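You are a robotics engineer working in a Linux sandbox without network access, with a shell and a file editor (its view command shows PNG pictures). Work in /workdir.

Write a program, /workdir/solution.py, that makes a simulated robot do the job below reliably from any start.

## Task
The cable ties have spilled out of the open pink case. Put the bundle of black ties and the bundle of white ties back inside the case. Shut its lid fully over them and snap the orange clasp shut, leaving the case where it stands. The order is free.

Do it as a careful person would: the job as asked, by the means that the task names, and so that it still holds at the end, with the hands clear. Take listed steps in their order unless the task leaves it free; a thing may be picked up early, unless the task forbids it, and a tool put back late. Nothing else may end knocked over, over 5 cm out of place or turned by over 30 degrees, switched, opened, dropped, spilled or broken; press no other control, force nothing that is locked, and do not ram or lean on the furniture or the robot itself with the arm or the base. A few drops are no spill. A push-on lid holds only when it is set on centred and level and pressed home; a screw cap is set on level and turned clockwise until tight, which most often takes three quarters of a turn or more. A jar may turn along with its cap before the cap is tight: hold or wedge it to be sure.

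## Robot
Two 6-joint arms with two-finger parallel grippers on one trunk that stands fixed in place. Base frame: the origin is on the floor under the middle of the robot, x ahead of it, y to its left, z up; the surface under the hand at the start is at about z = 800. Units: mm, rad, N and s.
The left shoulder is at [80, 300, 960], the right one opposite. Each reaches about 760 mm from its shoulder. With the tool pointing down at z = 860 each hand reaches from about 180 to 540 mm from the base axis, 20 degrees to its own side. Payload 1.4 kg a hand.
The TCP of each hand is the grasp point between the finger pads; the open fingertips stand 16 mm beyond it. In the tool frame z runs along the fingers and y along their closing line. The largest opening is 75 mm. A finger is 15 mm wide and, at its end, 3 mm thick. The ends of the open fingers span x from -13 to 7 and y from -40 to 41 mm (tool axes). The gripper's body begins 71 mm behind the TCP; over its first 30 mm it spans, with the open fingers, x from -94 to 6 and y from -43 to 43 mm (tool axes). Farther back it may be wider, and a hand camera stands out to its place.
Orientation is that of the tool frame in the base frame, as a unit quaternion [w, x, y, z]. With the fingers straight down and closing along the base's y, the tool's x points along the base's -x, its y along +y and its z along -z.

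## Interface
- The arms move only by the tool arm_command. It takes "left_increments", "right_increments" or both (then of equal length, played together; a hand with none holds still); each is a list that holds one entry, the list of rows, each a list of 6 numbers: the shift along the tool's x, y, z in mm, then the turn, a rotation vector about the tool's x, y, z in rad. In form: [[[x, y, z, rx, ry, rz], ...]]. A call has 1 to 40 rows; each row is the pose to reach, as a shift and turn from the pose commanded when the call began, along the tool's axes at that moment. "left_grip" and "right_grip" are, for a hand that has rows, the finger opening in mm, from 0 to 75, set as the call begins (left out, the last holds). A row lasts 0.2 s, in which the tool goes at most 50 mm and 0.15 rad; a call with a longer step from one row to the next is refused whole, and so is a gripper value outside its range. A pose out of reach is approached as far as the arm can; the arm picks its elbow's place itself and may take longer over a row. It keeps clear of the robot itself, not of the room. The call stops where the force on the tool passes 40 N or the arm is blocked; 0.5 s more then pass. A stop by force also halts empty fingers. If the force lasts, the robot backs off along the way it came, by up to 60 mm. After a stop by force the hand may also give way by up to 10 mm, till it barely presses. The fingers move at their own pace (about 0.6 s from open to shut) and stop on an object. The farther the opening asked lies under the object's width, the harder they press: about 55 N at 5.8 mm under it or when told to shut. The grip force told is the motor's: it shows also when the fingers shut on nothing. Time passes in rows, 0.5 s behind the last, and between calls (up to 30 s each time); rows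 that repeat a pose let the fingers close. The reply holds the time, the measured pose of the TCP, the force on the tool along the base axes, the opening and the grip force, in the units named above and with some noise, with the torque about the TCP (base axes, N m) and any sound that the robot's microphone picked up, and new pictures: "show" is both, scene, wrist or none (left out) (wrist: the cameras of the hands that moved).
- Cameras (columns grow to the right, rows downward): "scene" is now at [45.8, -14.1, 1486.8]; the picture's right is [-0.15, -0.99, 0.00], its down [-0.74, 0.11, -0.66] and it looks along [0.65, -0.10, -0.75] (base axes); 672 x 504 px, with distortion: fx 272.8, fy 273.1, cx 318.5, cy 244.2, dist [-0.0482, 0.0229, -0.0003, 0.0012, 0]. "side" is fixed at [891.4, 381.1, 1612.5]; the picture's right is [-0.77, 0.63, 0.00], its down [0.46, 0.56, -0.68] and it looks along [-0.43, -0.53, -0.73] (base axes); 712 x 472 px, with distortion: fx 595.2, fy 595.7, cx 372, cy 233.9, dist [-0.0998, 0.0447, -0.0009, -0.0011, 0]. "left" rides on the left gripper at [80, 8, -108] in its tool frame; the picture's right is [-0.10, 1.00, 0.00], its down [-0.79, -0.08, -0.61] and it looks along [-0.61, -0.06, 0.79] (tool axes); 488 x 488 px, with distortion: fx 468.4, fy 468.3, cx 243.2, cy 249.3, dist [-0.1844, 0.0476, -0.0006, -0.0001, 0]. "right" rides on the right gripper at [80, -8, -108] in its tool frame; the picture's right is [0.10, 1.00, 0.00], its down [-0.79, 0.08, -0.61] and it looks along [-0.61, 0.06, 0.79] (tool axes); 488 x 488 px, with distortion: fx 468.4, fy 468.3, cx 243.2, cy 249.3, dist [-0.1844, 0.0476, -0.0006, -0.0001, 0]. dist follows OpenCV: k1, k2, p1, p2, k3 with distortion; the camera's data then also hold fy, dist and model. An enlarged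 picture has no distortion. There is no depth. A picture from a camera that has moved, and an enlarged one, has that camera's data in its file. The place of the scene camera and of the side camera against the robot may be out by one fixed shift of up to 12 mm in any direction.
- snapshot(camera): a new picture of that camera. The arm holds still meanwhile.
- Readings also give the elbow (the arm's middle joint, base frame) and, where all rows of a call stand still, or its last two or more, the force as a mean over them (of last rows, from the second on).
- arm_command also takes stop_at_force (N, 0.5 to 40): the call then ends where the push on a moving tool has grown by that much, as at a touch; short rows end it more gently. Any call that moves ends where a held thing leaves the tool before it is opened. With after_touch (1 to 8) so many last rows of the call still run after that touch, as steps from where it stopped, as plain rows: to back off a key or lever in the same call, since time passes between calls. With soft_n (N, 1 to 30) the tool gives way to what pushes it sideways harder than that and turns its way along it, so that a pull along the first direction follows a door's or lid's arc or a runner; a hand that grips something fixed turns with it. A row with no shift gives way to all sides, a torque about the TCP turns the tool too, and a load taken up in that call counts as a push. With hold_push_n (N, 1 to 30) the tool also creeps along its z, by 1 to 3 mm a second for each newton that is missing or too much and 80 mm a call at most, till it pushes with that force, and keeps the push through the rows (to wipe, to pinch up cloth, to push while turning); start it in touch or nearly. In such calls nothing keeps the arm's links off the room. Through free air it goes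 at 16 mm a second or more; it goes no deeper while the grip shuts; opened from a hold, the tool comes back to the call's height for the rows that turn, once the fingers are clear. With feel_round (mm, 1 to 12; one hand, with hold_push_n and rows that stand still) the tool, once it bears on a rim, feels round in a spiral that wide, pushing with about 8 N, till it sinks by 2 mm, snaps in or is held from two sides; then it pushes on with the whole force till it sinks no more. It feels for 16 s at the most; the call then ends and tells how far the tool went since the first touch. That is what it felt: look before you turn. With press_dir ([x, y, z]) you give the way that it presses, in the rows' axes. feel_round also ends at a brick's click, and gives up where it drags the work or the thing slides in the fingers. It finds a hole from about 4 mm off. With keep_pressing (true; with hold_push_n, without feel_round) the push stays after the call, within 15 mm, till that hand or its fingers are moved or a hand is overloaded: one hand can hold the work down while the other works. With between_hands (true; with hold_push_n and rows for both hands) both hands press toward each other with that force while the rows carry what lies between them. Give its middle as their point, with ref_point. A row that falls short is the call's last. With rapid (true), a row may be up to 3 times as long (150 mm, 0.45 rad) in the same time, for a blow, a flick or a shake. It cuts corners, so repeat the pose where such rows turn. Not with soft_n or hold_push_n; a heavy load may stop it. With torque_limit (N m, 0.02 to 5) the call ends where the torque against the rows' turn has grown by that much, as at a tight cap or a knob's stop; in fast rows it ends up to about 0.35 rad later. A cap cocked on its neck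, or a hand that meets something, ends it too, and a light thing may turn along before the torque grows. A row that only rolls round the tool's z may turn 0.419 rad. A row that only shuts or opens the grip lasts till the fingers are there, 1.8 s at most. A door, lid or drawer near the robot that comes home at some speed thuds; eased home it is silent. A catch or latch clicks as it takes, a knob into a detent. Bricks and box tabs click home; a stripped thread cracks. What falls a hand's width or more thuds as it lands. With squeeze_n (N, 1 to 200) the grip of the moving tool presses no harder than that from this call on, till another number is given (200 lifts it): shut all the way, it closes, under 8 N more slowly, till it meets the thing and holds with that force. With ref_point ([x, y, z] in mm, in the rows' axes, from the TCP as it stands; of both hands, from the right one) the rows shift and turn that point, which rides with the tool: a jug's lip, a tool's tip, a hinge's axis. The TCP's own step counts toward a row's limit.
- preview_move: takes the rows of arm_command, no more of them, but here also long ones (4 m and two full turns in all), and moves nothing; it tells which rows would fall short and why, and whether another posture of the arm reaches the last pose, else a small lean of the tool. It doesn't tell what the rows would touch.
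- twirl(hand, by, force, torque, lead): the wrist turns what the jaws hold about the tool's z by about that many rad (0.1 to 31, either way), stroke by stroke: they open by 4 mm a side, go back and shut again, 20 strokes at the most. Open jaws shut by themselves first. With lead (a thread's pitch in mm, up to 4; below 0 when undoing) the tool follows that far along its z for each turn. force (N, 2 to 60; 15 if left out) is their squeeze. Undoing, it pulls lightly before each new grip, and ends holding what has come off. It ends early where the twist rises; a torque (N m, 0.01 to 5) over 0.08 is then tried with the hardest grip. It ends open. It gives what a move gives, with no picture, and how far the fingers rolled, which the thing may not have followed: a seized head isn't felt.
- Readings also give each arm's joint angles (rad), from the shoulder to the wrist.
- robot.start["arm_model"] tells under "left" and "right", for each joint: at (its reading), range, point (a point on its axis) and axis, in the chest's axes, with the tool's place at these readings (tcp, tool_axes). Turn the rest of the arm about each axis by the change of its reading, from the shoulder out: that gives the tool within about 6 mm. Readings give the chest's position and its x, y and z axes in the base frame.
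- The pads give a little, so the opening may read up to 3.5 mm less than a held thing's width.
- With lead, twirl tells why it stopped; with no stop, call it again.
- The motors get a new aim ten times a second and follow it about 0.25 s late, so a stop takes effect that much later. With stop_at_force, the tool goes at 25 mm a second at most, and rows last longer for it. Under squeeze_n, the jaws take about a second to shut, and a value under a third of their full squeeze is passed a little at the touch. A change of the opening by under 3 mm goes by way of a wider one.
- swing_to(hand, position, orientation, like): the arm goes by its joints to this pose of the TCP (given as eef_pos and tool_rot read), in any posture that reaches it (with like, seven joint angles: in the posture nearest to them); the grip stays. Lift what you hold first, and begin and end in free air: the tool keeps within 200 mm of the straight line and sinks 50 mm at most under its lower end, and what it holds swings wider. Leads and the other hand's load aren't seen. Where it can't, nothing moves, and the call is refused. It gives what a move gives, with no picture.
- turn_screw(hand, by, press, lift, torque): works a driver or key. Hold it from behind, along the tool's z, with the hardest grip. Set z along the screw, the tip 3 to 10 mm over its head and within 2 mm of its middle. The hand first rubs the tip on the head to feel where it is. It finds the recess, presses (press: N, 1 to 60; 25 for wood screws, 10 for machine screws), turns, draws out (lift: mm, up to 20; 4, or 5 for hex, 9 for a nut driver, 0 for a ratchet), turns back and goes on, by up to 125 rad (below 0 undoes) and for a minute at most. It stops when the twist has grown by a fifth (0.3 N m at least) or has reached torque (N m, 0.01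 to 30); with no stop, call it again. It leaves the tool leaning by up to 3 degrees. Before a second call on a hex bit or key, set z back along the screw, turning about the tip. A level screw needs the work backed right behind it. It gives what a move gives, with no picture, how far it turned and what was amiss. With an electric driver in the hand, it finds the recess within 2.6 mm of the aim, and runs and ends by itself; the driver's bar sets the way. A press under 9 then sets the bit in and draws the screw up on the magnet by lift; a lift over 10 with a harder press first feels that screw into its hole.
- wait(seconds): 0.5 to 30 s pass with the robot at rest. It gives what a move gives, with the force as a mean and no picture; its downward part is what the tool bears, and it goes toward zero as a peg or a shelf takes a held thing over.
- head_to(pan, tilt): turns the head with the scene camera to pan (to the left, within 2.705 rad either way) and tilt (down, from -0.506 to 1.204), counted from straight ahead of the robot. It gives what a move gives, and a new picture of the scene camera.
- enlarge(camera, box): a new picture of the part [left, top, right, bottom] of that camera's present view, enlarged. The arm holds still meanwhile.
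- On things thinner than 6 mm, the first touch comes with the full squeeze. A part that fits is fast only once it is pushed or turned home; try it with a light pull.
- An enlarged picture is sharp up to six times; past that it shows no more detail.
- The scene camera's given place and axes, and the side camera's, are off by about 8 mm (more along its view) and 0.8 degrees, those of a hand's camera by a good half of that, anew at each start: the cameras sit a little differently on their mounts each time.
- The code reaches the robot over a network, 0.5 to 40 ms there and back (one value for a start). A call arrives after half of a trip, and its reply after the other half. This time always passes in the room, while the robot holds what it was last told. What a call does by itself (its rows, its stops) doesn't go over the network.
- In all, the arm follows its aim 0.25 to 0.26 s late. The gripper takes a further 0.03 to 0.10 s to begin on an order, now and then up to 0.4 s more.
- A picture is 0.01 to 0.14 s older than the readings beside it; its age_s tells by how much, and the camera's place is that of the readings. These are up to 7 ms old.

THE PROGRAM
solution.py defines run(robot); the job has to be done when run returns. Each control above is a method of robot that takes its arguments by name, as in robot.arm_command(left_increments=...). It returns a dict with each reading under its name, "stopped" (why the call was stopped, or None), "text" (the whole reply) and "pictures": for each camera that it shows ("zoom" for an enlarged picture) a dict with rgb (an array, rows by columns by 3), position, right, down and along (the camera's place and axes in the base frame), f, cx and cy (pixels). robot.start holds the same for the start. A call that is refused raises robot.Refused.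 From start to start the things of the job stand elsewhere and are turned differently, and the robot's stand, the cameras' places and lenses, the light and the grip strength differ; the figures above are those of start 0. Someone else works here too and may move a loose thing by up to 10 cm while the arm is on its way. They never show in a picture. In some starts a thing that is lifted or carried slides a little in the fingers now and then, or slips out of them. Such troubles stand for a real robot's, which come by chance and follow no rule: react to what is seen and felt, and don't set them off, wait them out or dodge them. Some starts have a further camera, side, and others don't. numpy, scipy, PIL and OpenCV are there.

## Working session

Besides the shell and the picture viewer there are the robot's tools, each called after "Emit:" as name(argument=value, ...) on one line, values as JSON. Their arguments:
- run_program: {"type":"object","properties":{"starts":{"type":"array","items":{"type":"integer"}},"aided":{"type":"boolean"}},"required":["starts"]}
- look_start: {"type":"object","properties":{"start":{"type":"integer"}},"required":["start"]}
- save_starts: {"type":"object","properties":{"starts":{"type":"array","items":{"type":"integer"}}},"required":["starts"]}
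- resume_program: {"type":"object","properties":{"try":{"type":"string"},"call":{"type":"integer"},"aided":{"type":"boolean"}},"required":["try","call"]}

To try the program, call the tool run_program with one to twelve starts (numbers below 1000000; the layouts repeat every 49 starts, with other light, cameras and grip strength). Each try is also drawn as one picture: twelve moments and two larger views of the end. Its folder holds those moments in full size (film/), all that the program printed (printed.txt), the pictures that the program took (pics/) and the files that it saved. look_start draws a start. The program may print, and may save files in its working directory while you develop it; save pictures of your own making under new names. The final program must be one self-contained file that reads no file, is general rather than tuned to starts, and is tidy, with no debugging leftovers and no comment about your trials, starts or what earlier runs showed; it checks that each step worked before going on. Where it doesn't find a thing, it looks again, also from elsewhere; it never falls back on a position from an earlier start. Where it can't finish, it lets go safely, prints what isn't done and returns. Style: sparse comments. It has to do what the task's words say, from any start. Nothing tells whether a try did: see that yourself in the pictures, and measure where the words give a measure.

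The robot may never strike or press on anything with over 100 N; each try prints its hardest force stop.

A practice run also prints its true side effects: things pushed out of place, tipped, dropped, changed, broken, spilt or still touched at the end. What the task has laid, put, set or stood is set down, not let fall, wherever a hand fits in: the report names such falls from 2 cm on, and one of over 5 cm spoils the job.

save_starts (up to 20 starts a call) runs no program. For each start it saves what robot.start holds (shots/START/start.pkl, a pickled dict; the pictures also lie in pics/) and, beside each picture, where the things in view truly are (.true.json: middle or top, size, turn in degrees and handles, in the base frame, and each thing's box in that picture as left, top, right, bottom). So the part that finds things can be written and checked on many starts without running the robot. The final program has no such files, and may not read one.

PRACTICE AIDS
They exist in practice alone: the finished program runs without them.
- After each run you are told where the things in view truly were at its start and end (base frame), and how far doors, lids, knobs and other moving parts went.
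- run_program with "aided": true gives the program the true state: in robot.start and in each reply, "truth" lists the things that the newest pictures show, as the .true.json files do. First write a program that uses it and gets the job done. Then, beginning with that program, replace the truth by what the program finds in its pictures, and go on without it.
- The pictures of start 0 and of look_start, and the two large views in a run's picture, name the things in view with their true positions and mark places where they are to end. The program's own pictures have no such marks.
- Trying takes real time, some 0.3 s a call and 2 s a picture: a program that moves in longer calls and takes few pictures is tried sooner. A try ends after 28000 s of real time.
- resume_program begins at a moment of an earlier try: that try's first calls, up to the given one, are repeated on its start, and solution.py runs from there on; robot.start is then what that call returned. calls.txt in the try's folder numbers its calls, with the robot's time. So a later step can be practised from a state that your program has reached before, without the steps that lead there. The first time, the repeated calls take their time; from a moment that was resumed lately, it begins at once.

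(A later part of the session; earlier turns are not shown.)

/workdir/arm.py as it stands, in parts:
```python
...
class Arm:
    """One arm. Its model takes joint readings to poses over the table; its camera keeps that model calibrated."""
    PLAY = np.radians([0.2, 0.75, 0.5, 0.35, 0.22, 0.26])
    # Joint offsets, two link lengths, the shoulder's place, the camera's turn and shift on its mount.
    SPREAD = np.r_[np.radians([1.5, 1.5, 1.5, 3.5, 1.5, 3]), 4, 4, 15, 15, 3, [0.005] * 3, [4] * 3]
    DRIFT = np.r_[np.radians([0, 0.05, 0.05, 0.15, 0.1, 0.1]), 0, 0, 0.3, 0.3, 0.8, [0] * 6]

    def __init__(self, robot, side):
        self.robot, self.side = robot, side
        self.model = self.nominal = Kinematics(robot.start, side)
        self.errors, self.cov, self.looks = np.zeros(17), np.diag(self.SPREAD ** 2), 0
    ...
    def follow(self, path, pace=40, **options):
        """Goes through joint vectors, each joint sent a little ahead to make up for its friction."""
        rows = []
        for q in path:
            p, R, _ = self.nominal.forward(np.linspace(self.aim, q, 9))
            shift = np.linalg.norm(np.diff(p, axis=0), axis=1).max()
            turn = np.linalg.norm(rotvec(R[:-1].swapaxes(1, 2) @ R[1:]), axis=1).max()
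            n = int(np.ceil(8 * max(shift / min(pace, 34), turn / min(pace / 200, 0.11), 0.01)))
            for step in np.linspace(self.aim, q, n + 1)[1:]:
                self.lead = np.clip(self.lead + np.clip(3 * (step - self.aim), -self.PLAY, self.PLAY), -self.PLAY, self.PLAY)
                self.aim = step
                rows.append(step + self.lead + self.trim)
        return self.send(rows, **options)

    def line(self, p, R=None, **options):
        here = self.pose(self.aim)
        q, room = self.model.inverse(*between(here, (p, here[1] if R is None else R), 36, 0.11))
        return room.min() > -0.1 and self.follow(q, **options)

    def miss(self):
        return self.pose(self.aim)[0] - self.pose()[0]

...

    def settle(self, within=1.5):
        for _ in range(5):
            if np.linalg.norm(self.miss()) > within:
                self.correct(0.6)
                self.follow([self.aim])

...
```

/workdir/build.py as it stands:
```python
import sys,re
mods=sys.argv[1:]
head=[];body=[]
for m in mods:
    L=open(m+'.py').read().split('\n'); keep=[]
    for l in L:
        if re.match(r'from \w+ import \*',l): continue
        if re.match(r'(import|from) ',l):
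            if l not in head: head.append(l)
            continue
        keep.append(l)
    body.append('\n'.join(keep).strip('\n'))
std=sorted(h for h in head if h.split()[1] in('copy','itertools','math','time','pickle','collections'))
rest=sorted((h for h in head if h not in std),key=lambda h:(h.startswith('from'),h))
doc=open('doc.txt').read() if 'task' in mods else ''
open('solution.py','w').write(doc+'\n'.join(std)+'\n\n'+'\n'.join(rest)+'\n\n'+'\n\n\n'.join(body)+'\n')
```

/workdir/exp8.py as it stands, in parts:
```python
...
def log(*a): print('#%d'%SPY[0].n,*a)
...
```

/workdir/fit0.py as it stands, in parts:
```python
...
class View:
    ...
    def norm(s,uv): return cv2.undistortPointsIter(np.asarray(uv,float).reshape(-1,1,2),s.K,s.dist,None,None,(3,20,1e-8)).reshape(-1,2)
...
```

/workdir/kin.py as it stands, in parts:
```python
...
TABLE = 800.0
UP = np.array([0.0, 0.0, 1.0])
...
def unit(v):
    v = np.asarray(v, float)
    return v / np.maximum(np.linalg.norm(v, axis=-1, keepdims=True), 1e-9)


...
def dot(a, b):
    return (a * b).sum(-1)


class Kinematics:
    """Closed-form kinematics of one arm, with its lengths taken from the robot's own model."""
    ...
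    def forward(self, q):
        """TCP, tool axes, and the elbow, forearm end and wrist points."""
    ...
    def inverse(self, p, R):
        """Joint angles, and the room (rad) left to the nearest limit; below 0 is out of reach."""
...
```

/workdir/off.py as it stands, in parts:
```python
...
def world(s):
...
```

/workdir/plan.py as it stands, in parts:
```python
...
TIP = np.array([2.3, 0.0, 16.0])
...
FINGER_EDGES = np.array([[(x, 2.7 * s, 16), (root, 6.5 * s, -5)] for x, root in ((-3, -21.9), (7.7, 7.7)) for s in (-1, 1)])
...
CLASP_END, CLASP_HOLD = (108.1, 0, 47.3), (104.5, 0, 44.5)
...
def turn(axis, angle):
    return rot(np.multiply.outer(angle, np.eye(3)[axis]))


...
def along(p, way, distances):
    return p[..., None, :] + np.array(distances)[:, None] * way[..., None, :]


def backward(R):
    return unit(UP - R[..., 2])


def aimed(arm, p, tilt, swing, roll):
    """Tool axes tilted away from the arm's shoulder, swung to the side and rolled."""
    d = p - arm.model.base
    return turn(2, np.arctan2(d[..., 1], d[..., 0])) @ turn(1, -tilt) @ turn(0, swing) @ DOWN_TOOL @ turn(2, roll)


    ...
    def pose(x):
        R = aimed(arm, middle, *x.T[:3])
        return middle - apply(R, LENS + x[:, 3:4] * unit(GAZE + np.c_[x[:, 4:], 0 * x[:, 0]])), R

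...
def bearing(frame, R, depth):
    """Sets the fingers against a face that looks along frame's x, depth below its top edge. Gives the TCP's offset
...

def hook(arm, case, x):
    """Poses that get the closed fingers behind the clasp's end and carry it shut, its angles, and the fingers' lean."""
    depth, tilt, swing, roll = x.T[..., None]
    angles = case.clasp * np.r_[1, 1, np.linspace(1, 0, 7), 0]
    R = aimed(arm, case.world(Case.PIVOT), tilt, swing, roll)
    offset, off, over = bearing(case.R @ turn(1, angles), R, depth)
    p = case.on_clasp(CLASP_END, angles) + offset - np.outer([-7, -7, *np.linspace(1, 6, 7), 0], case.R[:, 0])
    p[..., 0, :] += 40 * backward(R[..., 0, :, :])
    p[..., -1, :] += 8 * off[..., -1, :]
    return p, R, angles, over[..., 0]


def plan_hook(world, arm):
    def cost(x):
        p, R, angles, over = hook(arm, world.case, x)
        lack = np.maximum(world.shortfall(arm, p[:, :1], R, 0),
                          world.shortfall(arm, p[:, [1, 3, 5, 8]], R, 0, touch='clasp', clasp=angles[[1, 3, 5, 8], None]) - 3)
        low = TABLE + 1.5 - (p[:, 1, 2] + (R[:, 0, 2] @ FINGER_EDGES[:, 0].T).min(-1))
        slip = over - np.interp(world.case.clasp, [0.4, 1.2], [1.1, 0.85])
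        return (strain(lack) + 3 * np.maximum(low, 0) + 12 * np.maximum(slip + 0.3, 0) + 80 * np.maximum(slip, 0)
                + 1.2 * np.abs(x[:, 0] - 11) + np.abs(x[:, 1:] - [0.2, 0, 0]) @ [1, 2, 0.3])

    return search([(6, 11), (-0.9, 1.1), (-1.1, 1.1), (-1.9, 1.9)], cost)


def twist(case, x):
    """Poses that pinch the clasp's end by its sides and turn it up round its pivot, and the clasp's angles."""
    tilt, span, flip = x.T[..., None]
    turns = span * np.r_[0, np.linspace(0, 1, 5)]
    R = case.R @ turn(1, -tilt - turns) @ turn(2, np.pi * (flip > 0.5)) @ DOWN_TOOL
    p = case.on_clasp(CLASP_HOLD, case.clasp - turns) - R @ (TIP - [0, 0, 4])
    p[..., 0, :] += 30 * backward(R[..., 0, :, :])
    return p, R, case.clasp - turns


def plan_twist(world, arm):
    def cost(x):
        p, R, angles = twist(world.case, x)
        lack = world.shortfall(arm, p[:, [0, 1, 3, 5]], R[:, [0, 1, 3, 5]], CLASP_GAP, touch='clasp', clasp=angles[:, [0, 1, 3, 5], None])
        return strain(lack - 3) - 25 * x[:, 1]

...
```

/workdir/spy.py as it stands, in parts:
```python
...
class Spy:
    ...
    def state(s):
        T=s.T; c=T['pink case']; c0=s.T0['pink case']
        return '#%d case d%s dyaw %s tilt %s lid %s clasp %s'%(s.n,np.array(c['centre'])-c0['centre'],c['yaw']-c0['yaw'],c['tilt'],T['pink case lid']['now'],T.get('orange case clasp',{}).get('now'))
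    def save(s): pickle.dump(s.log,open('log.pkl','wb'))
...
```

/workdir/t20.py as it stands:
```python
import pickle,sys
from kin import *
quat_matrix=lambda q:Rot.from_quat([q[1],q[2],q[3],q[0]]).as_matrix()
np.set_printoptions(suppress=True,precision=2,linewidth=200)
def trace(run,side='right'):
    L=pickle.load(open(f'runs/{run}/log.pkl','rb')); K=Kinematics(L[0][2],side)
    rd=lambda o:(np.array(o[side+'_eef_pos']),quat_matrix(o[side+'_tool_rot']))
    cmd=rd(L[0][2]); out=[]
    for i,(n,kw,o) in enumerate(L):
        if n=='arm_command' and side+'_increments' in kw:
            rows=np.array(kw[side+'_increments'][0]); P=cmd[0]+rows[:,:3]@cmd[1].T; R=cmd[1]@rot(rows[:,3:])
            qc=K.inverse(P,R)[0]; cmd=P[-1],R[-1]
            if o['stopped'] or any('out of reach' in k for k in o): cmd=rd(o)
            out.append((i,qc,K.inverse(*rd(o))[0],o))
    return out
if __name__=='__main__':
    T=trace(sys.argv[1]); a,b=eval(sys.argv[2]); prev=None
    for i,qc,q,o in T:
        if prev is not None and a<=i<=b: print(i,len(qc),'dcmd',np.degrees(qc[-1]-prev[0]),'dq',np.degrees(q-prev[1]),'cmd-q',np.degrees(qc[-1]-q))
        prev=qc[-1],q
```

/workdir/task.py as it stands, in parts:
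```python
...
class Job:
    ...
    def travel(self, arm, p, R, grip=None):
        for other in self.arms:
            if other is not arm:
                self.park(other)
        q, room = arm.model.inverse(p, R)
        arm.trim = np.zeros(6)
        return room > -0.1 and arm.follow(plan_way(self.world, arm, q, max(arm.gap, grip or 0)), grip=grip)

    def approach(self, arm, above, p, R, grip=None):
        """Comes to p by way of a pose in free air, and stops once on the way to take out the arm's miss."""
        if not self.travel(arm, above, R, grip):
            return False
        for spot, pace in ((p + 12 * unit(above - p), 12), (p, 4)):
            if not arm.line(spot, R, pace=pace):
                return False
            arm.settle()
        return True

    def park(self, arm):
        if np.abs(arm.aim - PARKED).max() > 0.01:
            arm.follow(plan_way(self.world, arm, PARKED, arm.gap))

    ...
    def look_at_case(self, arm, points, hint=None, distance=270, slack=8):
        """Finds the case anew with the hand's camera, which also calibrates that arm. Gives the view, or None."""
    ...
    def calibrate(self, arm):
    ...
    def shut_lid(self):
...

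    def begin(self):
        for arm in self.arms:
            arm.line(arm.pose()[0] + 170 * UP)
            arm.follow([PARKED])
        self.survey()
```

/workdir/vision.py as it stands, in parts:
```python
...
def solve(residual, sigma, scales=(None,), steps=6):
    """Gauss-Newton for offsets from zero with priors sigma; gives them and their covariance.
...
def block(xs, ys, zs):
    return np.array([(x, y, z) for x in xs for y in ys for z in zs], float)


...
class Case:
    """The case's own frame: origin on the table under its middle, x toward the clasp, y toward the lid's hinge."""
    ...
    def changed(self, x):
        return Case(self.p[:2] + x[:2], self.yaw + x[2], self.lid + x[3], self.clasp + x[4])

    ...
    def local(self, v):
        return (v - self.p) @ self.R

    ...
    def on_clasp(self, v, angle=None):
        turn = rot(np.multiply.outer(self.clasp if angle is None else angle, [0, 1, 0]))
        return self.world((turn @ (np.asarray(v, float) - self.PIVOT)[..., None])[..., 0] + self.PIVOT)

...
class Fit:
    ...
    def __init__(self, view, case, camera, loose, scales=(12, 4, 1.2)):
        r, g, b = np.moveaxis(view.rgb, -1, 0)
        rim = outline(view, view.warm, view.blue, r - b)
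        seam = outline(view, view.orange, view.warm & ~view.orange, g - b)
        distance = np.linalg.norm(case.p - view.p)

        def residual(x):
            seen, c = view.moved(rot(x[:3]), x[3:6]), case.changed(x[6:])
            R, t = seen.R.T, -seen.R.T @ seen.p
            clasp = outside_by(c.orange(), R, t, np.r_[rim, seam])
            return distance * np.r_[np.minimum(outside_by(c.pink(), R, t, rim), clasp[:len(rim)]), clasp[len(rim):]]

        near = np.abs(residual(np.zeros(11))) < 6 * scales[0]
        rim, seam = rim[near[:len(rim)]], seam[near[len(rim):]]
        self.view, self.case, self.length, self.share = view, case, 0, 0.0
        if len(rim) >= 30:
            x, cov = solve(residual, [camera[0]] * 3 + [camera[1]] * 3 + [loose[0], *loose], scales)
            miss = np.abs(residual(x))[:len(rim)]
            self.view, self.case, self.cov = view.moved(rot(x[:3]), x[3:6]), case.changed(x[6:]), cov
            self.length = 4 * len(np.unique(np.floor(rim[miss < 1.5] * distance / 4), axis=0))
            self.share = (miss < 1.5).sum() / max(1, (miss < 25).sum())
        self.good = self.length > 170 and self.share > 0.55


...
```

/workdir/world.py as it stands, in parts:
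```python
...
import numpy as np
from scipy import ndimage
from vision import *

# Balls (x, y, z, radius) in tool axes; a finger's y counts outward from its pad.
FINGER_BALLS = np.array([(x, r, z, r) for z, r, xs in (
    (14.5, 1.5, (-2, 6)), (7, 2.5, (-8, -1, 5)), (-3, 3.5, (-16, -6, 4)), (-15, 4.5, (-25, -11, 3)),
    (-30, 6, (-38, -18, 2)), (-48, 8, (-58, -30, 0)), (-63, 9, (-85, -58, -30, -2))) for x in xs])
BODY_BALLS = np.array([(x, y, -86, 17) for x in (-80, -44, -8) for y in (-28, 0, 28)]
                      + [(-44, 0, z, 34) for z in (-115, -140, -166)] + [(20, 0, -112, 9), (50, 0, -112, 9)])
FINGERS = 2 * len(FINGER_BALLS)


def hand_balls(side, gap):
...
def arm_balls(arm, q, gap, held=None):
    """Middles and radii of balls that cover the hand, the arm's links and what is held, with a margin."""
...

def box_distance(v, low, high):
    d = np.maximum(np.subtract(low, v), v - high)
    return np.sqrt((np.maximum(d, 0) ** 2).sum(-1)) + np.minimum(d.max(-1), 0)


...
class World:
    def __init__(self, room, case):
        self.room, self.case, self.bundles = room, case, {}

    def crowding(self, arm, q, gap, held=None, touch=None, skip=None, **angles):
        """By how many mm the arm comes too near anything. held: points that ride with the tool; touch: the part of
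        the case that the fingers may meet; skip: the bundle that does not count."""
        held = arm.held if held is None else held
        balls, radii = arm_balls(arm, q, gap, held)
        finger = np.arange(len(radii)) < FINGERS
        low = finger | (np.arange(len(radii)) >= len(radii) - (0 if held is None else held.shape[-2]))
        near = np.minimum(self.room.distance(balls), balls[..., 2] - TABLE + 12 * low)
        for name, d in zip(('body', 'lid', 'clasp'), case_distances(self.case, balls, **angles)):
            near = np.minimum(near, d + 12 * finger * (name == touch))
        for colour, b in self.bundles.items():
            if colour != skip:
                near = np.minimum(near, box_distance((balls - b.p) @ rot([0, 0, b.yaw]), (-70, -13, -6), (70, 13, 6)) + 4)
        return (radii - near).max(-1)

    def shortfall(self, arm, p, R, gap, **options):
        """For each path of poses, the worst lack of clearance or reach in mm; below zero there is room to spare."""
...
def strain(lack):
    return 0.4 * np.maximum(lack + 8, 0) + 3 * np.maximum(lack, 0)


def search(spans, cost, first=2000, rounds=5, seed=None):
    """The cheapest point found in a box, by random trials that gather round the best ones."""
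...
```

Emit:
run_program(starts=[29,28], aided=true)

```text
start 29: the program ran to its end; ended at 281 s after 219 calls; force stops 0; side effects: none; picture: runs/019_start29/film.png
truly, at the start (base frame, mm): black cable tie bundle middle [391.0, 233.0, 806.0], turned -3.0 degrees; pink case middle [524.0, 14.0, 818.0], turned -90.0 degrees; white cable tie bundle middle [623.0, 266.0, 806.0], turned -42.0 degrees; pink case lid middle [607.0, 13.0, 889.0], turned to 110.0 degrees (shut 0.0, open 110.0); orange case clasp middle [524.0, -98.0, 815.0], turned to 70.0 degrees (shut 0.0, open 70.0); wound stator middle [375.0, -372.0, 824.0], turned 179.0 degrees; wound stator middle [420.0, -279.0, 824.0], turned 178.0 degrees; wound stator middle [419.0, -371.0, 861.0], turned -88.0 degrees; wound stator middle [464.0, -280.0, 861.0], turned -92.0 degrees; wound stator middle [463.0, -372.0, 898.0], turned -180.0 degrees; wound stator middle [335.0, -464.0, 824.0], turned -88.0 degrees; wound stator middle [379.0, -464.0, 861.0], turned 179.0 degrees; wound stator middle [463.0, -372.0, 824.0], turned 179.0 degrees; green pen middle [342.0, 468.0, 804.0], turned -110.0 degrees; wound stator middle [422.0, -463.0, 898.0], turned 179.0 degrees; wound stator middle [508.0, -279.0, 898.0], turned 179.0 degrees
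truly, at the end (base frame, mm): black cable tie bundle middle [543.0, 39.0, 810.0], turned -91.0 degrees; pink case middle [518.0, 45.0, 818.0], turned -89.0 degrees; white cable tie bundle middle [503.0, 37.0, 810.0], turned -84.0 degrees; pink case lid middle [518.0, 44.0, 841.0], turned to -0.0 degrees (shut 0.0, open 110.0); orange case clasp middle [520.0, -65.0, 824.0], turned to 29.7 degrees (shut 0.0, open 70.0); wound stator middle [508.0, -280.0, 898.0], turned 179.0 degrees; wound stator middle [552.0, -279.0, 861.0], turned 179.0 degrees; wound stator middle [552.0, -281.0, 935.0], turned 180.0 degrees; wound stator middle [464.0, -280.0, 861.0], turned -92.0 degrees; wound stator middle [508.0, -280.0, 824.0], turned -89.0 degrees; wound stator middle [596.0, -279.0, 898.0], turned -88.0 degrees; wound stator middle [596.0, -279.0, 824.0], turned -90.0 degrees; wound stator middle [640.0, -279.0, 861.0], turned -179.0 degrees; wound stator middle [420.0, -279.0, 824.0], turned 178.0 degrees; wound stator middle [640.0, -280.0, 935.0], turned -179.0 degrees; wound stator middle [684.0, -279.0, 898.0], turned -92.0 degrees
truly, parts that move: pink case lid turns from 0 (shut) to 110 (open) degrees: 110 at the start, -0 to 110 on the way, -0 at the end; orange case clasp turns from 0 (shut) to 70 (open) degrees: 70 at the start, 29.4 to 70 on the way, 29.7 at the end; black-grip vice lever turns from 0 (shut) to 100 (open) degrees: 0 at the start, 0 to 0 on the way, 0 at the end
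 ] [111.9  70.5]
#53 in case black [ 9.2 22.9  9. ] 0.48 True
#53 #53 case d[-1.  0.  0.] dyaw 0.0 tilt 0 lid 109.8 clasp 70.0
#53 plan_carry left [-5.65  0.5  -0.02 -0.01  0.92  1.48 21.4   3.17 -0.01 -0.   -0.22  0.64] 7.3
#55 look for white [-7.  4.  0.] 0.83
#60 gripped 24.7 [-0.4 -0.2 -1.2]
#63 look case 580 1.0 [-1.5 -1.4  0. ] [110.3  69.8]
#63 lay [ -0.03 -15.14   0.     0.1    0.     0.06   0.62] 1.3865902375573458
#72 release 24.7
#76 look case 524 0.99 [0.3 1.7 0. ] [110.6  69.7]
#76 in case white [ 11.9 -15.1   9. ] 0.93 True
#76 #76 case d[-1.  0.  0.] dyaw 0.0 tilt 0 lid 109.8 clasp 70.0
#76 plan_lid left [-43.75  24.01   0.93   0.19  -0.01  -0.13] 4.9
   # 80 None {'heard': 'thud'}
#84 lid 1.0241896997744557
#84 #84 case d[-5. -2.  0.] dyaw 1.0 tilt 0 lid -0.0 clasp 70.0
#86 look case 392 0.96 [ 0. -0.  0.] [-1.7 69.2]
#88 look case 540 1.0 [-0.6  0.9  0. ] [ 0.7 69.2]
#90 look case 544 0.94 [ 1.7 -3.7  0. ] [-0.9 70.9]
#103 a0 70 over 1.30 -> 70.0 slid [-2.  0.  0.] miss xz [ 0.  3.  1.  0.  1. -0.  0. -1.]
#120 a0 70 over 1.15 -> 69.8 slid [-2.  0.  0.] miss xz [1. 2. 1. 2. 0. 2. 1. 0.]
skip 1.0 4.271802376764327
skip 0.85 24.869776427200748
skip 0.7 48.412550674496515
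#133 a0 70 over 1.30 -> 69.6 slid [-2.  0.  0.] miss xz [-0.  2. -1.  1. -0.  2. -0.  0.]
#150 a0 70 over 1.15 -> 69.4 slid [-3.  0.  0.] miss xz [ 0.  3.  1.  3.  2.  1.  1. -0.]
#167 a0 69 over 1.00 -> 51.9 slid [-5.  0.  0.] miss xz [ 2. -1.  2. -4.  3. -4.  0.  1.]
skip 1.6 204.2924238950734
skip 1.45 174.60132898023653
skip 1.3 147.49890491922298
skip 1.15 37.155050096862965
#183 a0 52 over 1.00 -> 55.3 slid [-2.  0.  0.] miss xz [-0.  7.  0.  4.  2.  2. -0.  2.]
#195 a0 55 over 0.85 -> 56.7 slid [-5.  0.  0.] miss xz [-0.  3.  1.  0.  1.  0.  1.  0.]
#206 a0 57 over 0.70 -> 40.1 slid [-5.  0.  0.] miss xz [-0. -0.  0.  1.  0. -1.  1.  1.]
skip 1.6 266.95635535166275
skip 1.45 233.3449924641767
skip 1.3 201.43383346111443
skip 1.15 171.78375852230195
skip 1.0 144.6952613060153
skip 0.85 25.26645450627235
#219 a0 40 over 0.70 -> 29.7 slid [-7. -1.  0.] miss xz [2. 1. 2. 0. 1. 1. 0. 0.]
skip 1.6 321.0399529587595
skip 1.45 286.44764779818456
skip 1.3 251.97573419566237
skip 1.15 218.789466595471
skip 1.0 187.58765708700773
skip 0.85 158.76838661464427
skip 0.7 132.56369525219876
skip 1.6 321.0399529587595
skip 1.45 286.44764779818456
skip 1.3 251.97573419566237
skip 1.15 218.789466595471
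skip 1.0 187.58765708700773
skip 0.85 158.76838661464427
skip 0.7 132.56369525219876

start 28: the program ran to its end; ended at 283 s after 231 calls; force stops 0; side effects: tie case was pushed out of place; picture: runs/019_start28/film.png
truly, at the start (base frame, mm): black cable tie bundle middle [298.0, 90.0, 806.0], turned -18.0 degrees; pink case middle [441.0, -106.0, 818.0], turned -91.0 degrees; white cable tie bundle middle [590.0, 19.0, 806.0], turned -29.0 degrees; pink case lid middle [524.0, -108.0, 889.0], turned to 110.0 degrees (shut 0.0, open 110.0); orange case clasp middle [439.0, -218.0, 815.0], turned to 70.0 degrees (shut 0.0, open 70.0); wound stator middle [370.0, -379.0, 824.0], turned 178.0 degrees; green pen middle [292.0, 318.0, 804.0], turned -110.0 degrees; wound stator middle [414.0, -380.0, 861.0], turned -92.0 degrees; tally book middle [544.0, 284.0, 804.0], turned -172.0 degrees; wound stator middle [458.0, -379.0, 898.0], turned 179.0 degrees; wound stator middle [325.0, -472.0, 824.0], turned 179.0 degrees; wound stator middle [458.0, -380.0, 824.0], turned -89.0 degrees; wound stator middle [369.0, -471.0, 861.0], turned -88.0 degrees; wound stator middle [413.0, -472.0, 898.0], turned -180.0 degrees; wound stator middle [413.0, -472.0, 824.0], turned 179.0 degrees; wound stator middle [502.0, -379.0, 861.0], turned 179.0 degrees
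truly, at the end (base frame, mm): black cable tie bundle middle [470.0, -48.0, 810.0], turned 84.0 degrees; pink case middle [440.0, -36.0, 818.0], turned -94.0 degrees; white cable tie bundle middle [420.0, -34.0, 810.0], turned -101.0 degrees; pink case lid middle [440.0, -37.0, 841.0], turned to -0.0 degrees (shut 0.0, open 110.0); orange case clasp middle [433.0, -140.0, 829.0], turned to 0.0 degrees (shut 0.0, open 70.0); wound stator middle [458.0, -379.0, 898.0], turned 179.0 degrees; wound stator middle [414.0, -380.0, 861.0], turned -92.0 degrees; wound stator middle [458.0, -380.0, 824.0], turned -89.0 degrees; wound stator middle [502.0, -379.0, 861.0], turned 179.0 degrees; wound stator middle [502.0, -381.0, 935.0], turned 180.0 degrees; wound stator middle [370.0, -379.0, 824.0], turned 178.0 degrees; wound stator middle [546.0, -379.0, 898.0], turned -88.0 degrees; wound stator middle [546.0, -379.0, 824.0], turned -90.0 degrees; slotted stator middle [322.0, 550.0, 836.0], turned -149.0 degrees; wound stator middle [590.0, -379.0, 861.0], turned -179.0 degrees; wound stator middle [590.0, -380.0, 935.0], turned -179.0 degrees
truly, parts that move: pink case lid turns from 0 (shut) to 110 (open) degrees: 110 at the start, -0 to 110 on the way, -0 at the end; orange case clasp turns from 0 (shut) to 70 (open) degrees: 70 at the start, -0 to 70 on the way, 0 at the end; black-grip vice lever turns from 0 (shut) to 100 (open) degrees: 0 at the start, 0 to 0 on the way, 0 at the end
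.23 -0.03 -0.01  0.06  0.36] 2.8
#6 look case 956 0.99 [ 0.1 -0.1  0. ] [110.3  69.7]
#8 look case 768 1.0 [-0.3  1.1  0. ] [110.2  69.7]
#10 look for black [ 7. -1.  0.] 0.91
#23 gripped 25.2 [5.3 7.8 3.5]
#26 look case 580 0.99 [ 1.2 -4.   0. ] [110.4  70.8]
#26 lay [ 0.1  19.75  0.   -0.02 -0.    0.11  0.19] 0.7278652085348435
#36 release 25.2
#40 look case 608 0.93 [ 0.1 -0.   0. ] [110.6  71.6]
#40 in case black [ 4.8 20.   9. ] 0.62 True
#40 #40 case d[0. 0. 0.] dyaw 0.0 tilt 0 lid 110.0 clasp 70.0
#40 plan_carry left [ 1.45  0.52  0.07  0.    0.52  0.42 -5.28  1.17 -0.07 -0.   -0.34  0.52] 7.6
#43 look case 772 1.0 [ 0.1 -0.   0. ] [110.4  70.1]
#45 look case 924 1.0 [1.6 1.2 0. ] [110.7  70.1]
#47 look for white [-3. -7.  0.] 0.89
#57 gripped 25.0 [-0.4 -0.2  0.2]
#60 look case 584 1.0 [-4.  -2.9  0. ] [110.1  69.7]
#60 lay [ -0.72 -18.6    0.01  -0.11   0.01  -0.08   0.58] 1.3674481634399278
#66 release 25.0
#70 look case 536 1.0 [0.7 2.4 0. ] [110.   69.7]
#70 in case white [  5.3 -20.9   9. ] 0.83 True
#70 #70 case d[0. 0. 0.] dyaw 0.0 tilt 0 lid 110.0 clasp 70.0
#70 plan_lid right [44.8  24.74  0.55  0.1  -0.02  0.13] 2.6
#80 lid 0.6081523633728061
#80 #80 case d[0. 0. 0.] dyaw 0.0 tilt 0 lid -0.0 clasp 70.0
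#82 look case 364 0.94 [ 0.5 -1.   0. ] [-1.3 71.8]
#102 a0 70 over 1.30 -> 61.6 slid [-5. -1.  0.] miss xz [ 0.  1.  2. -1.  2.  2.  1.  1.]
#116 a0 62 over 1.30 -> 50.6 slid [-6. -0.  0.] miss xz [ 0.  1.  0.  2.  0.  1. -0.  1.]
#129 a0 51 over 1.60 -> 47.5 slid [-4. -0.  0.] miss xz [0. 2. 0. 2. 1. 1. 1. 1.]
#145 a0 48 over 1.45 -> 47.5 slid [-4. -0.  0.] miss xz [-1.  4.  1.  2.  0.  2.  1.  2.]
#160 a0 48 over 1.30 -> 39.3 slid [-8. -0.  0.] miss xz [1. 2. 1. 1. 0. 1. 1. 0.]
skip 1.6 125.2766905639375
skip 1.45 25.78342260162859
#175 a0 39 over 1.30 -> 40.7 slid [-7. -0.  0.] miss xz [-1.  4.  0.  3.  1.  2.  1.  2.]
#190 a0 41 over 1.15 -> 36.5 slid [-8. -0.  0.] miss xz [ 0.  2.  1.  1.  1.  2.  1. -0.]
#200 a0 36 over 1.00 -> 27.7 slid [-9. -0.  0.] miss xz [ 1. -0.  1.  0.  2. -0.  1. -1.]
skip 1.6 137.24559157320815
skip 1.45 120.40564064303527
skip 1.3 136.0106927117866
skip 1.15 29.482312702027645
#214 a0 28 over 1.00 -> 19.1 slid [-13.  -1.   0.] miss xz [1. 3. 2. 2. 1. 1. 1. 1.]
skip 1.6 207.41247865400533
skip 1.45 157.89270824922042
skip 1.3 58.07170889394623
skip 1.15 164.96639021795878
skip 1.0 48.373791972417415
skip 0.85 10.435669572974717
#231 a0 19 over 0.70 -> 0.0 slid [-6. -0.  0.] miss xz [1. 3. 1. 3. 2. 3. 1. 2.]
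```

```bash
cd /workdir && head -24 runs/019_start29/printed.txt; cat > t24.py <<'EOF'
from t20 import *
run=sys.argv[1]; side=sys.argv[3] if len(sys.argv)>3 else 'right'
T=trace(run,side); L=pickle.load(open(f'runs/{run}/log.pkl','rb')); K=Kinematics(L[0][2],side); a,b=eval(sys.argv[2])
J=lambda o:np.array(o[side+'_joint angles'])[[0,1,3,4,5,6]]
for i,qc,q,o in T:
    if a<=i<=b: print(i,len(qc),'q',J(o),'cmd-q',np.degrees(qc[-1]-J(o)).round(1),'p',o[side+'_eef_pos'],'p-cmd',(K.forward(J(o))[0]-K.forward(qc[-1])[0]).round(1),'F',o[side+'_contact_force'],o[side+'_finger_gap'])
EOF
python3 t24.py 019_start28 "(11,24)"; python3 t24.py 019_start28 "(11,24)" left
```

```text
#4 survey white [625. 275. 806.] 0.92
#4 survey black [392. 240. 806.] 0.86
#4 plan_carry left [-1.84 -0.26  0.1  -0.01  0.04 -0.16 19.85  0.   -0.02 -0.02  0.15  0.17] 3.9
#6 look case 824 1.0 [ 0.  -0.1  0. ] [109.8  70.2]
#8 look case 912 1.0 [0.5 0.2 0. ] [109.8  71.2]
#10 look for black [0. 2. 0.] 0.86
#20 gripped 0.0 [ 9.5 -1.1  7.4]
#21 release 0.0
#24 survey white [625. 275. 806.] 0.92
#24 survey black [340. 258. 806.] 0.85
#24 plan_carry left [-3.12  0.08 -0.01  0.    0.32 -6.65 20.73  0.   -0.07 -0.   -0.31  1.  ] 3.2
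#26 look for black [-2.  1.  0.] 0.78
#35 gripped 25.0 [-0.4  0.7 -1.1]
#38 look case 604 0.98 [-0.5 -7.1  0. ] [110.1  73.8]
#38 lay [ 1.11 20.94  0.   -0.02  0.01  0.49  0.34] 2.395820010677499
#49 release 25.0
#53 look case 644 1.0 [0.9 8.8 0. ] [111.9  70.5]
#53 in case black [ 9.2 22.9  9. ] 0.48 True
#53 #53 case d[-1.  0.  0.] dyaw 0.0 tilt 0 lid 109.8 clasp 70.0
#53 plan_carry left [-5.65  0.5  -0.02 -0.01  0.92  1.48 21.4   3.17 -0.01 -0.   -0.22  0.64] 7.3
#55 look for white [-7.  4.  0.] 0.83
#60 gripped 24.7 [-0.4 -0.2 -1.2]
#63 look case 580 1.0 [-1.5 -1.4  0. ] [110.3  69.8]
#63 lay [ -0.03 -15.14   0.     0.1    0.     0.06   0.62] 1.3865902375573458
11 3 q [0.91 0.97 0.83 1.43 1.62 1.25] cmd-q [-0.1  0.5  0.1 -0.2  0.2 -0.6] p [311.7, 80.8, 872.4] p-cmd [-0.6  1.2  4.2] F [-6.4, -8.8, -1.2] 52.2
12 6 q [0.91 0.98 1.   1.24 1.62 1.25] cmd-q [-0.1  0.5  0.7 -0.6  0.2 -0.5] p [310.7, 79.1, 823.0] p-cmd [0.3 2.9 7. ] F [-3.3, -3.0, 1.0] 52.2
13 1 q [0.91 0.98 1.   1.24 1.62 1.24] cmd-q [ 0.   0.2  0.7 -0.6  0.1 -0.4] p [310.7, 78.9, 822.1] p-cmd [0.9 1.6 4.8] F [-2.6, -2.4, 0.6] 52.2
14 1 q [0.91 0.98 1.01 1.23 1.62 1.24] cmd-q [ 0.  -0.   0.   0.   0.1 -0.3] p [310.4, 79.2, 820.6] p-cmd [0.3 0.2 0. ] F [0.1, 0.2, -0.1] 52.2
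15 1 q [0.91 0.98 1.   1.24 1.62 1.24] cmd-q [ 0.  -0.6  0.2 -0.2  0.  -0.2] p [310.1, 79.1, 822.2] p-cmd [-0.8 -1.  -3.9] F [-1.1, -0.9, -1.0] 52.2
16 1 q [0.91 0.98 1.   1.24 1.62 1.24] cmd-q [ 0.1 -0.7  0.   0.   0.1 -0.2] p [311.4, 79.9, 823.6] p-cmd [-0.3 -1.2 -5.2] F [3.9, 4.5, -0.1] 52.2
17 4 q [0.91 0.98 1.03 1.21 1.61 1.24] cmd-q [ 0.1  0.8  0.7 -0.9  0.2 -0. ] p [311.7, 79.6, 817.8] p-cmd [1.1 1.5 8.8] F [5.2, 5.9, 4.2] 51.9
18 1 q [0.91 0.98 1.02 1.21 1.61 1.24] cmd-q [ 0.   1.1  0.9 -1.2  0.3 -0.1] p [310.7, 80.4, 818.1] p-cmd [ 0.8  2.  12.2] F [0.0, 0.2, 4.0] 51.9
19 1 q [0.91 0.98 1.02 1.21 1.61 1.24] cmd-q [ 0.1  1.3  0.9 -1.4  0.4  0.1] p [311.8, 79.7, 817.7] p-cmd [ 1.4  2.1 14.6] F [-2.7, -2.4, 5.8] 51.9
20 1 q [0.91 0.98 1.02 1.21 1.61 1.24] cmd-q [ 0.2  1.7  1.  -1.5  0.4  0.2] p [311.1, 80.1, 817.7] p-cmd [ 2.   2.2 17.4] F [-0.4, -0.1, 7.0] 51.9
21 1 q [0.91 0.98 1.02 1.21 1.61 1.24] cmd-q [ 0.1  2.   1.1 -1.8  0.4  0.3] p [310.8, 80.3, 817.6] p-cmd [ 1.5  3.1 20.8] F [-2.5, -4.4, 6.2] 51.9
22 1 q [0.91 0.98 1.02 1.21 1.61 1.24] cmd-q [ 0.   2.2  1.2 -2.   0.5  0.4] p [311.2, 80.1, 817.6] p-cmd [ 1.3  3.4 22.8] F [-0.5, -1.3, 7.5] 51.9
23 2 q [0.91 0.99 1.02 1.18 1.61 1.24] cmd-q [ 0.2  2.1  1.2  0.1  0.9 -0. ] p [315.8, 87.7, 815.8] p-cmd [ 6.3 10.7 20.6] F [-0.8, -0.1, 6.0] 25.2
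24 4 q [0.92 0.99 0.83 1.41 1.62 1.25] cmd-q [ 0.3 -1.1  0.3 -0.3  0.2  0.3] p [311.5, 83.7, 862.9] p-cmd [ 0.2 -2.4 -7.2] F [-1.4, -3.8, -2.8] 25.2
```

```bash
cd /workdir && python3 - <<'EOF'
def sub(f,a,b,n=1):
    s=open(f).read(); assert s.count(a)>=1,(f,a); open(f,'w').write(s.replace(a,b) if n==0 else s.replace(a,b,n))
sub('arm.py',"np.radians([0.2, 0.75, 0.5, 0.35, 0.22, 0.26])","np.radians([0.18, 0.62, 0.45, 0.33, 0.22, 0.26])")
sub('arm.py',"np.clip(3 * (step - self.aim)","np.clip(2.3 * (step - self.aim)")
sub('arm.py',"""    def settle(self, within=1.5):
        for _ in range(5):
            if np.linalg.norm(self.miss()) > within:
""","""    def settle(self, tries=3):
        for _ in range(tries):
            if np.linalg.norm(self.miss()) > 1.8:
""")
sub('task.py',"""        for spot, pace in ((p + 12 * unit(above - p), 12), (p, 4)):
            if not arm.line(spot, R, pace=pace):
                return False
            arm.settle()
""","""        for spot, pace, tries in ((p + 12 * unit(above - p), 12, 3), (p, 4, 1)):
            if not arm.line(spot, R, pace=pace):
                return False
            arm.settle(tries)
""")
sub('task.py',"""            if other is not arm:
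                self.park(other)""","""            if other is not arm and self.world.other is None:
                self.park(other)""")
sub('world.py',"self.room, self.case, self.bundles = room, case, {}","self.room, self.case, self.bundles, self.other = room, case, {}, None")
sub('world.py',"""        return (radii - near).max(-1)
""","""        if self.other is not None:
            middles, sizes = self.other
            between_arms = cdist(balls[..., COARSE, :].reshape(-1, 3), middles) - sizes
            near[..., COARSE] = np.minimum(near[..., COARSE], between_arms.min(1).reshape(near[..., COARSE].shape) - 20)
        return (radii - near).max(-1)
""")
sub('world.py',"from scipy import ndimage\n","from scipy import ndimage\nfrom scipy.spatial.distance import cdist\n")
sub('world.py',"FINGERS = 2 * len(FINGER_BALLS)\n","FINGERS = 2 * len(FINGER_BALLS)\nCOARSE = np.r_[0:FINGERS:5, FINGERS:FINGERS + len(BODY_BALLS) + 6]\n")
sub('world.py',"""def box_distance(""","""def swept(arm, qs):
    balls, radii = arm_balls(arm, np.atleast_2d(qs), arm.gap)
    return balls[:, COARSE].reshape(-1, 3), np.tile(radii[COARSE], len(balls))


def box_distance(""")
s=open('plan.py').read()
a=s.index("def hook("); b=s.index("def twist(")
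s=s[:a]+'''def hook(arm, case, x):
    """Poses that get the closed fingers behind the clasp's end and carry it shut, its angles, and the fingers' lean."""
    depth, tilt, swing, roll = x.T[..., None]
    angles = case.clasp * np.r_[1, 1, np.linspace(1, 0, 7), 0]
    frames = case.R @ turn(1, angles)
    R = aimed(arm, case.world(Case.PIVOT), tilt, swing, roll)
    offset, off, over = bearing(frames, R, depth)
    # Fingers that lean far over the clasp meet its lip before its outer edge.
    p = case.on_clasp(CLASP_END, angles) + offset + 9.3 * np.maximum(-dot(off, frames[..., 0]), 0)[..., None] * off
    p -= np.outer([-7, -7, *np.linspace(3, 7, 7), 0], case.R[:, 0])
    p[..., 0, :] += 40 * backward(R[..., 0, :, :])
    p[..., -1, :] += 8 * off[..., -1, :]
    return p, R, angles, over[..., 0]


def plan_hook(world, arm):
    def cost(x):
        p, R, angles, over = hook(arm, world.case, x)
        lack = np.maximum(world.shortfall(arm, p[:, :1], R, 0),
                          world.shortfall(arm, p[:, [1, 3, 5, 8]], R, 0, touch='clasp', clasp=angles[[1, 3, 5, 8], None]) - 3)
        low = TABLE + 1.5 - (p[:, 1, 2] + (R[:, 0, 2] @ FINGER_EDGES[:, 0].T).min(-1))
        return (strain(lack) + 3 * np.maximum(low, 0) + 8 * np.maximum(over - 0.6, 0) + 40 * np.maximum(over - 2, 0)
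                + 1.2 * np.abs(x[:, 0] - 12) + np.abs(x[:, 1:] - [0.2, 0, 0]) @ [1, 2, 0.3])

    return search([(3, 12), (-0.9, 1.1), (-1.1, 1.1), (-1.9, 1.9)], cost)


def hold(arm, case, x):
    """Poses over and on the shut lid, for the closed fingers to hold the case down."""
    ahead, across, tilt, swing, roll = x.T
    R = aimed(arm, case.p, tilt, swing, roll)
    rise = TIP[2] * R[..., 2, 2] + TIP[0] * R[..., 2, 0] - (R[..., 2, :] @ FINGER_EDGES[:, 0].T).min(-1)
    return along(case.world(np.stack([ahead, across, 44.6 + rise], -1)) - R @ TIP, UP, [45, 0]), R


def plan_hold(world, arm):
    def cost(x):
        p, R = hold(arm, world.case, x)
        return strain(world.shortfall(arm, p, R[:, None], 0, touch='lid')) + np.abs(x - [-30, 0, 0, 0, 0]) @ [0.02, 0.08, 3, 3, 0.3]

    return search([(-78, 50), (-38, 38), (-0.5, 1.1), (-0.9, 0.9), (-1.9, 1.9)], cost, 1200, 4)


'''+s[b:]
open('plan.py','w').write(s)
EOF
cat > t23.py <<'EOF'
from off import *
if __name__=='__main__':
  for s in eval(sys.argv[1]):
    w,arms=world(s); w.bundles={}; c0=w.case; out='%2d'%s; t=time.time()
    w.case=Case(c0.p,c0.yaw,0.)
    for a,b in (arms,arms[::-1]):
        w.other=None; x,c=plan_hook(w,a); p,R,ang,over=hook(a,w.case,x)
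        out+=' | %s c%4.0f over %.2f'%(a.side[0],c,over)
        if c<60:
            a.gap=0; w.other=swept(a,a.model.inverse(p[[0,1,8]],R)[0]); y,c2=plan_hold(w,b); out+=' %s hold %4.0f %s'%(x,c2,y[:3].round(1))
            if c+c2<14: break
    print(out,flush=True)
EOF
export OMP_NUM_THREADS=1; (python3 t23.py "ALL[:25]" > v/o1.txt & python3 t23.py "ALL[25:]" > v/o2.txt; wait); cat v/o1.txt v/o2.txt
```

```text
 0 | r c  17 over 2.07 [12.    0.76 -0.22 -0.2 ] hold    4 [-31.2   0.1   1. ] | l c1267 over 2.69
 1 | r c  13 over 1.87 [12.    0.85  0.22  1.9 ] hold    1 [-38.2  -0.3   0.3] | l c  45 over 2.42 [ 6.78  1.07  0.26 -0.85] hold    8 [-75.6 -29.7   1.1]
 2 | r c   3 over 0.59 [12.    0.8   0.   -1.57] hold    4 [ 2.6 -3.4  1.1]
 3 | r c   7 over 0.94 [12.    0.31  0.72  0.46] hold    1 [-31.    0.6   0.2]
 4 | r c   3 over 0.60 [12.    1.01 -0.01 -1.36] hold    2 [-23.6   0.3   0.5]
 5 | r c  10 over 1.62 [12.    0.44 -0.14 -0.09] hold    3 [-29.8   0.1   1. ]
 6 | r c   5 over 0.63 [12.    0.86 -1.05 -0.47] hold   88 [50.  26.6  0.4] | l c   3 over 0.60 [12.    1.1  -0.1  -1.31] hold    0 [-31.4  -0.2  -0. ]
 7 | r c   3 over 0.60 [12.    1.   -0.   -1.43] hold    2 [-27.8   0.7   0.3]
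 8 | r c   3 over 0.59 [12.    0.8  -0.01 -1.57] hold    2 [-29.4   0.1   0.3]
 9 | r c   5 over 0.68 [12.    1.1  -0.25  1.74] hold    3 [-30.    0.    0.9]
10 | r c   3 over 0.60 [12.    0.87 -0.   -1.59] hold   36 [ 49.6 -38.    1.1] | l c   3 over 0.59 [12.    0.84 -0.    1.75] hold    3 [-30.2  -0.6   0.8]
11 | r c   3 over 0.59 [12.    0.81  0.   -1.85] hold    1 [-28.8  -0.3   0.3]
12 | r c   4 over 0.60 [12.    0.49 -0.81 -0.82] hold  134 [50.  33.9  0.4] | l c   3 over 0.60 [12.    0.92 -0.   -1.51] hold    0 [-28.9   0.    0.1]
13 | r c  13 over 1.97 [12.    0.8  -0.13  0.02] hold   72 [-36.7  38.    1.1] | l c   8 over 0.89 [11.42  1.1  -0.31 -1.42] hold    1 [-30.2  -0.1   0.3]
14 | r c   3 over 0.60 [12.    1.04  0.   -1.32] hold    2 [-26.2  -0.7   0.4]
15 | r c   8 over 1.16 [12.    0.66 -0.01  0.43] hold    2 [-30.4  -0.8   0.6]
16 | r c   3 over 0.59 [12.    0.83 -0.   -1.45] hold    3 [-27.8   0.5   0.7]
17 | r c  25 over 2.09 [ 7.68  1.04 -0.34  1.05] hold  119 [50.  10.8  1.1] | l c   4 over 0.60 [12.    0.78 -0.57 -1.02] hold    2 [-27.5   0.6   0.5]
19 | r c  13 over 1.86 [12.    1.   -0.2  -0.71] hold  249 [46.8 38.   1.1] | l c   5 over 0.75 [12.    1.1  -0.22 -1.31] hold    2 [-30.1  -0.4   0.4]
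20 | r c   7 over 0.81 [11.75  1.06 -0.52 -1.27] hold  305 [50.  23.6  1. ] | l c   3 over 0.60 [12.    1.1  -0.   -1.33] hold    2 [-30.6  -0.    0.7]
21 | r c   3 over 0.60 [12.    0.96  0.   -1.43] hold    1 [-27.6  -0.2   0.1]
22 | r c   3 over 0.59 [12.    0.81  0.   -1.57] hold    2 [-28.    0.1   0.6]
23 | r c  37 over 2.30 [ 6.36  0.89 -0.21  1.59] hold    4 [-56.   -0.5   1.1] | l c1245 over 2.52
24 | r c   8 over 1.11 [12.    0.6   0.41  1.11] hold    1 [-37.8   0.7   0.1]
25 | r c  30 over 2.24 [ 9.33  0.85 -0.09  1.66] hold    4 [-66.5   0.5   0.9] | l c 871 over 2.51
26 | r c  11 over 1.76 [12.    0.59  0.02  0.25] hold    1 [-31.1   0.5   0.3]
27 | r c   4 over 0.65 [12.    1.1   0.26  1.48] hold    1 [-30.1   0.1   0.2]
28 | r c   6 over 0.89 [12.    0.83  0.21  0.55] hold    1 [-34.8   0.9   0.1]
29 | r c   4 over 0.60 [12.    1.1   0.17  1.19] hold    1 [-29.7  -0.4   0.2]
30 | r c   3 over 0.60 [12.    0.79 -0.    1.88] hold    3 [-31.3   0.3   0.6]
31 | r c  24 over 2.18 [12.    0.8   0.14 -1.46] hold    5 [-76.    7.6   1.1] | l c  17 over 2.05 [12.    1.06 -0.42  1.06] hold    1 [-38.2  -0.    0.1]
32 | r c  10 over 1.66 [12.    0.44  0.01  0.11] hold    3 [-43.2   5.7   0.5]
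33 | r c  45 over 2.37 [ 4.53  0.96 -0.26  1.35] hold    4 [-49.1  -0.3   1.1] | l c1137 over 2.66
34 | r c   3 over 0.59 [12.    1.1  -0.   -1.25] hold    2 [-27.   -0.9   0.3]
35 | r c  11 over 1.60 [12.    0.22 -0.23  0.08] hold    2 [-34.1  -0.1   0.5]
36 | r c   3 over 0.59 [12.    0.96 -0.   -1.49] hold    3 [-15.    2.    0.9]
37 | r c   6 over 0.77 [12.    1.1  -0.65 -0.94] hold  132 [30.  32.5  0.8] | l c   3 over 0.60 [12.    1.1  -0.02 -1.35] hold    2 [-27.6  -0.    0.4]
38 | r c   5 over 0.60 [12.    1.   -0.83 -0.83] hold    1 [-30.    0.2   0.3]
39 | r c   3 over 0.59 [12.    0.8   0.   -1.58] hold   62 [ 50.  -38.    1.1] | l c   3 over 0.60 [12.    1.03  0.    1.37] hold    3 [-29.1   0.2   0.8]
40 | r c  25 over 2.16 [10.51  0.83 -0.27  1.4 ] hold   71 [-78.   38.    1.1] | l c 718 over 2.43
41 | r c  10 over 1.53 [12.    0.38 -0.06 -0.37] hold    9 [-48.2  36.4   1.1] | l c   4 over 0.60 [12.    1.09 -0.41 -1.04] hold    0 [-28.4  -0.8  -0. ]
42 | r c  11 over 1.52 [12.    0.77 -0.3   0.1 ] hold    4 [-31.2  -1.2   1.1] | l c 794 over 2.42
43 | r c  20 over 2.11 [11.27  0.71 -0.15  1.58] hold    4 [-54.5   0.1   1.1] | l c 833 over 2.48
44 | r c  28 over 2.17 [ 8.05  0.75 -0.23  1.79] hold    3 [-47.1   0.1   0.8] | l c1018 over 2.53
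45 | r c   3 over 0.58 [12.    0.81  0.   -1.82] hold    4 [-21.8  -0.4   1.1]
46 | r c  10 over 1.55 [12.    0.19 -0.18  0.08] hold    2 [-31.2  -0.1   0.6]
47 | r c  10 over 1.59 [12.    0.37  0.01  0.14] hold    2 [-43.4  -0.1   0.4]
48 | r c   3 over 0.60 [12.    0.97 -0.   -1.44] hold    1 [-29.9  -0.2   0.5]
67 | r c   3 over 0.59 [12.    0.8  -0.    1.87] hold    3 [-27.7   0.1   0.8]
```

```bash
cd /workdir && python3 - <<'EOF'
def sub(f,a,b,n=1):
    s=open(f).read(); assert s.count(a)>=1,(f,a); open(f,'w').write(s.replace(a,b) if n==0 else s.replace(a,b,n))
sub('vision.py',"""            x, cov = solve(residual, [camera[0]] * 3 + [camera[1]] * 3 + [loose[0], *loose], scales)
""","""            sigma = [camera[0]] * 3 + [camera[1]] * 3 + [loose[0], *loose]
            x, cov = solve(residual, sigma, scales)
            others = [x[10], *np.linspace(0, Case.CLASP_OPEN, 15) - case.clasp]
            best = others[np.argmin([np.minimum(np.abs(residual(np.r_[x[:10], a])), 3).sum() for a in others])]
            if abs(best - x[10]) > 0.1:
                case = case.changed([0, 0, 0, 0, best])
                x, cov = solve(residual, sigma, scales)
""")
sub('task.py',"""    def begin(self):""","""    def share_clasp(self):
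        \"\"\"Chooses the arm that works the clasp, and where the other one holds the case down if it can.\"\"\"
        world, options = self.world, []
        for worker, holder in (self.arms, self.arms[::-1]):
            x, cost = plan_hook(world, worker)
            p, R, _, over = hook(worker, world.case, x)
            options.append((cost + 25 + 60 * max(over - 0.8, 0), worker, x, None, None))
            if cost < 80:
                world.other = swept(worker, worker.model.inverse(p[[0, 1, -2]], R)[0], 0)
                y, more = plan_hold(world, holder)
                world.other = None
                options.append((cost + more, worker, x, holder, y))
        log('share', [(round(o[0]), o[1].side, o[3] is not None) for o in options])
        return min(options, key=lambda o: o[0])[1:]

    def hold_down(self, arm, y):
        p, R = hold(arm, self.world.case, y)
        if not self.approach(arm, p[0], p[1] + 3 * UP, R, 0):
            return False
        for depth in (10, 16):
            if not arm.line(p[1] - depth * UP, R, pace=3):
                return False
            log('hold', arm.miss().round(1), arm.reply[arm.side + '_contact_force'])
            if arm.miss()[2] < -7:
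                self.world.other = swept(arm, arm.q, 0)
                return True
        return False

    def look_at_clasp(self, arm, hint):
        points = np.r_[block((40,), (-35, 35), (50,)), self.world.case.local(self.world.case.on_clasp(CLASP_END, [0, 0.6]))]
        return self.look_at_case(arm, points, hint, 220)

    def shut_clasp(self):
        world = self.world
        worker, x, holder, y = self.share_clasp()
        self.calibrate(worker)
        if holder:
            self.calibrate(holder)
            self.hold_down(holder, y)
        for attempt in range(5):
            self.look_at_clasp(worker, hook(worker, world.case, x)[1][0])
            log('clasp', np.degrees(world.case.clasp), SPY[0].state())
            if world.case.clasp < 0.07:
                break
            x, cost = plan_hook(world, worker)
            p, R, _, over = hook(worker, world.case, x)
            log('hook', x, round(cost), over)
            if self.approach(worker, p[0], p[1], R[0], 0):
                for k in range(2, 9):
                    worker.line(p[k], R[0], pace=3, show='scene')
                    log('  ', (world.case.R.T @ -worker.miss()).round(1), world.case.R.T @ worker.reply[worker.side + '_contact_force'], SPY[0].state())
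                worker.line(p[9], R[0], pace=5)
            worker.line(worker.pose()[0] + 40 * backward(R[0]))
        self.park(worker)
        world.other = None
        if holder:
            holder.line(holder.pose()[0] + 50 * UP, pace=15)
            self.park(holder)

    def begin(self):""")
sub('world.py',"""def swept(arm, qs):
    balls, radii = arm_balls(arm, np.atleast_2d(qs), arm.gap)""","""def swept(arm, qs, gap):
    balls, radii = arm_balls(arm, np.atleast_2d(qs), gap)""")
sub('t23.py',"R)[0]); y","R)[0],0); y")
sub('spy.py',"return '#%d case d%s dyaw %s tilt %s lid %s clasp %s'%(s.n,","return 'case d%s dyaw %s tilt %s lid %s clasp %s'%(")
EOF
cat > exp9.py <<'EOF'
SPY=[]
def log(*a): print('#%d'%SPY[0].n,*a)
def run(robot):
    S=Spy(robot); SPY.append(S); job=Job(S)
    try:
        job.begin()
        job.shut_lid(); log(S.state())
        job.shut_clasp(); log(S.state())
    finally: S.save()
EOF
python3 build.py kin vision arm world plan task spy exp9
```

```text
(no output)
```

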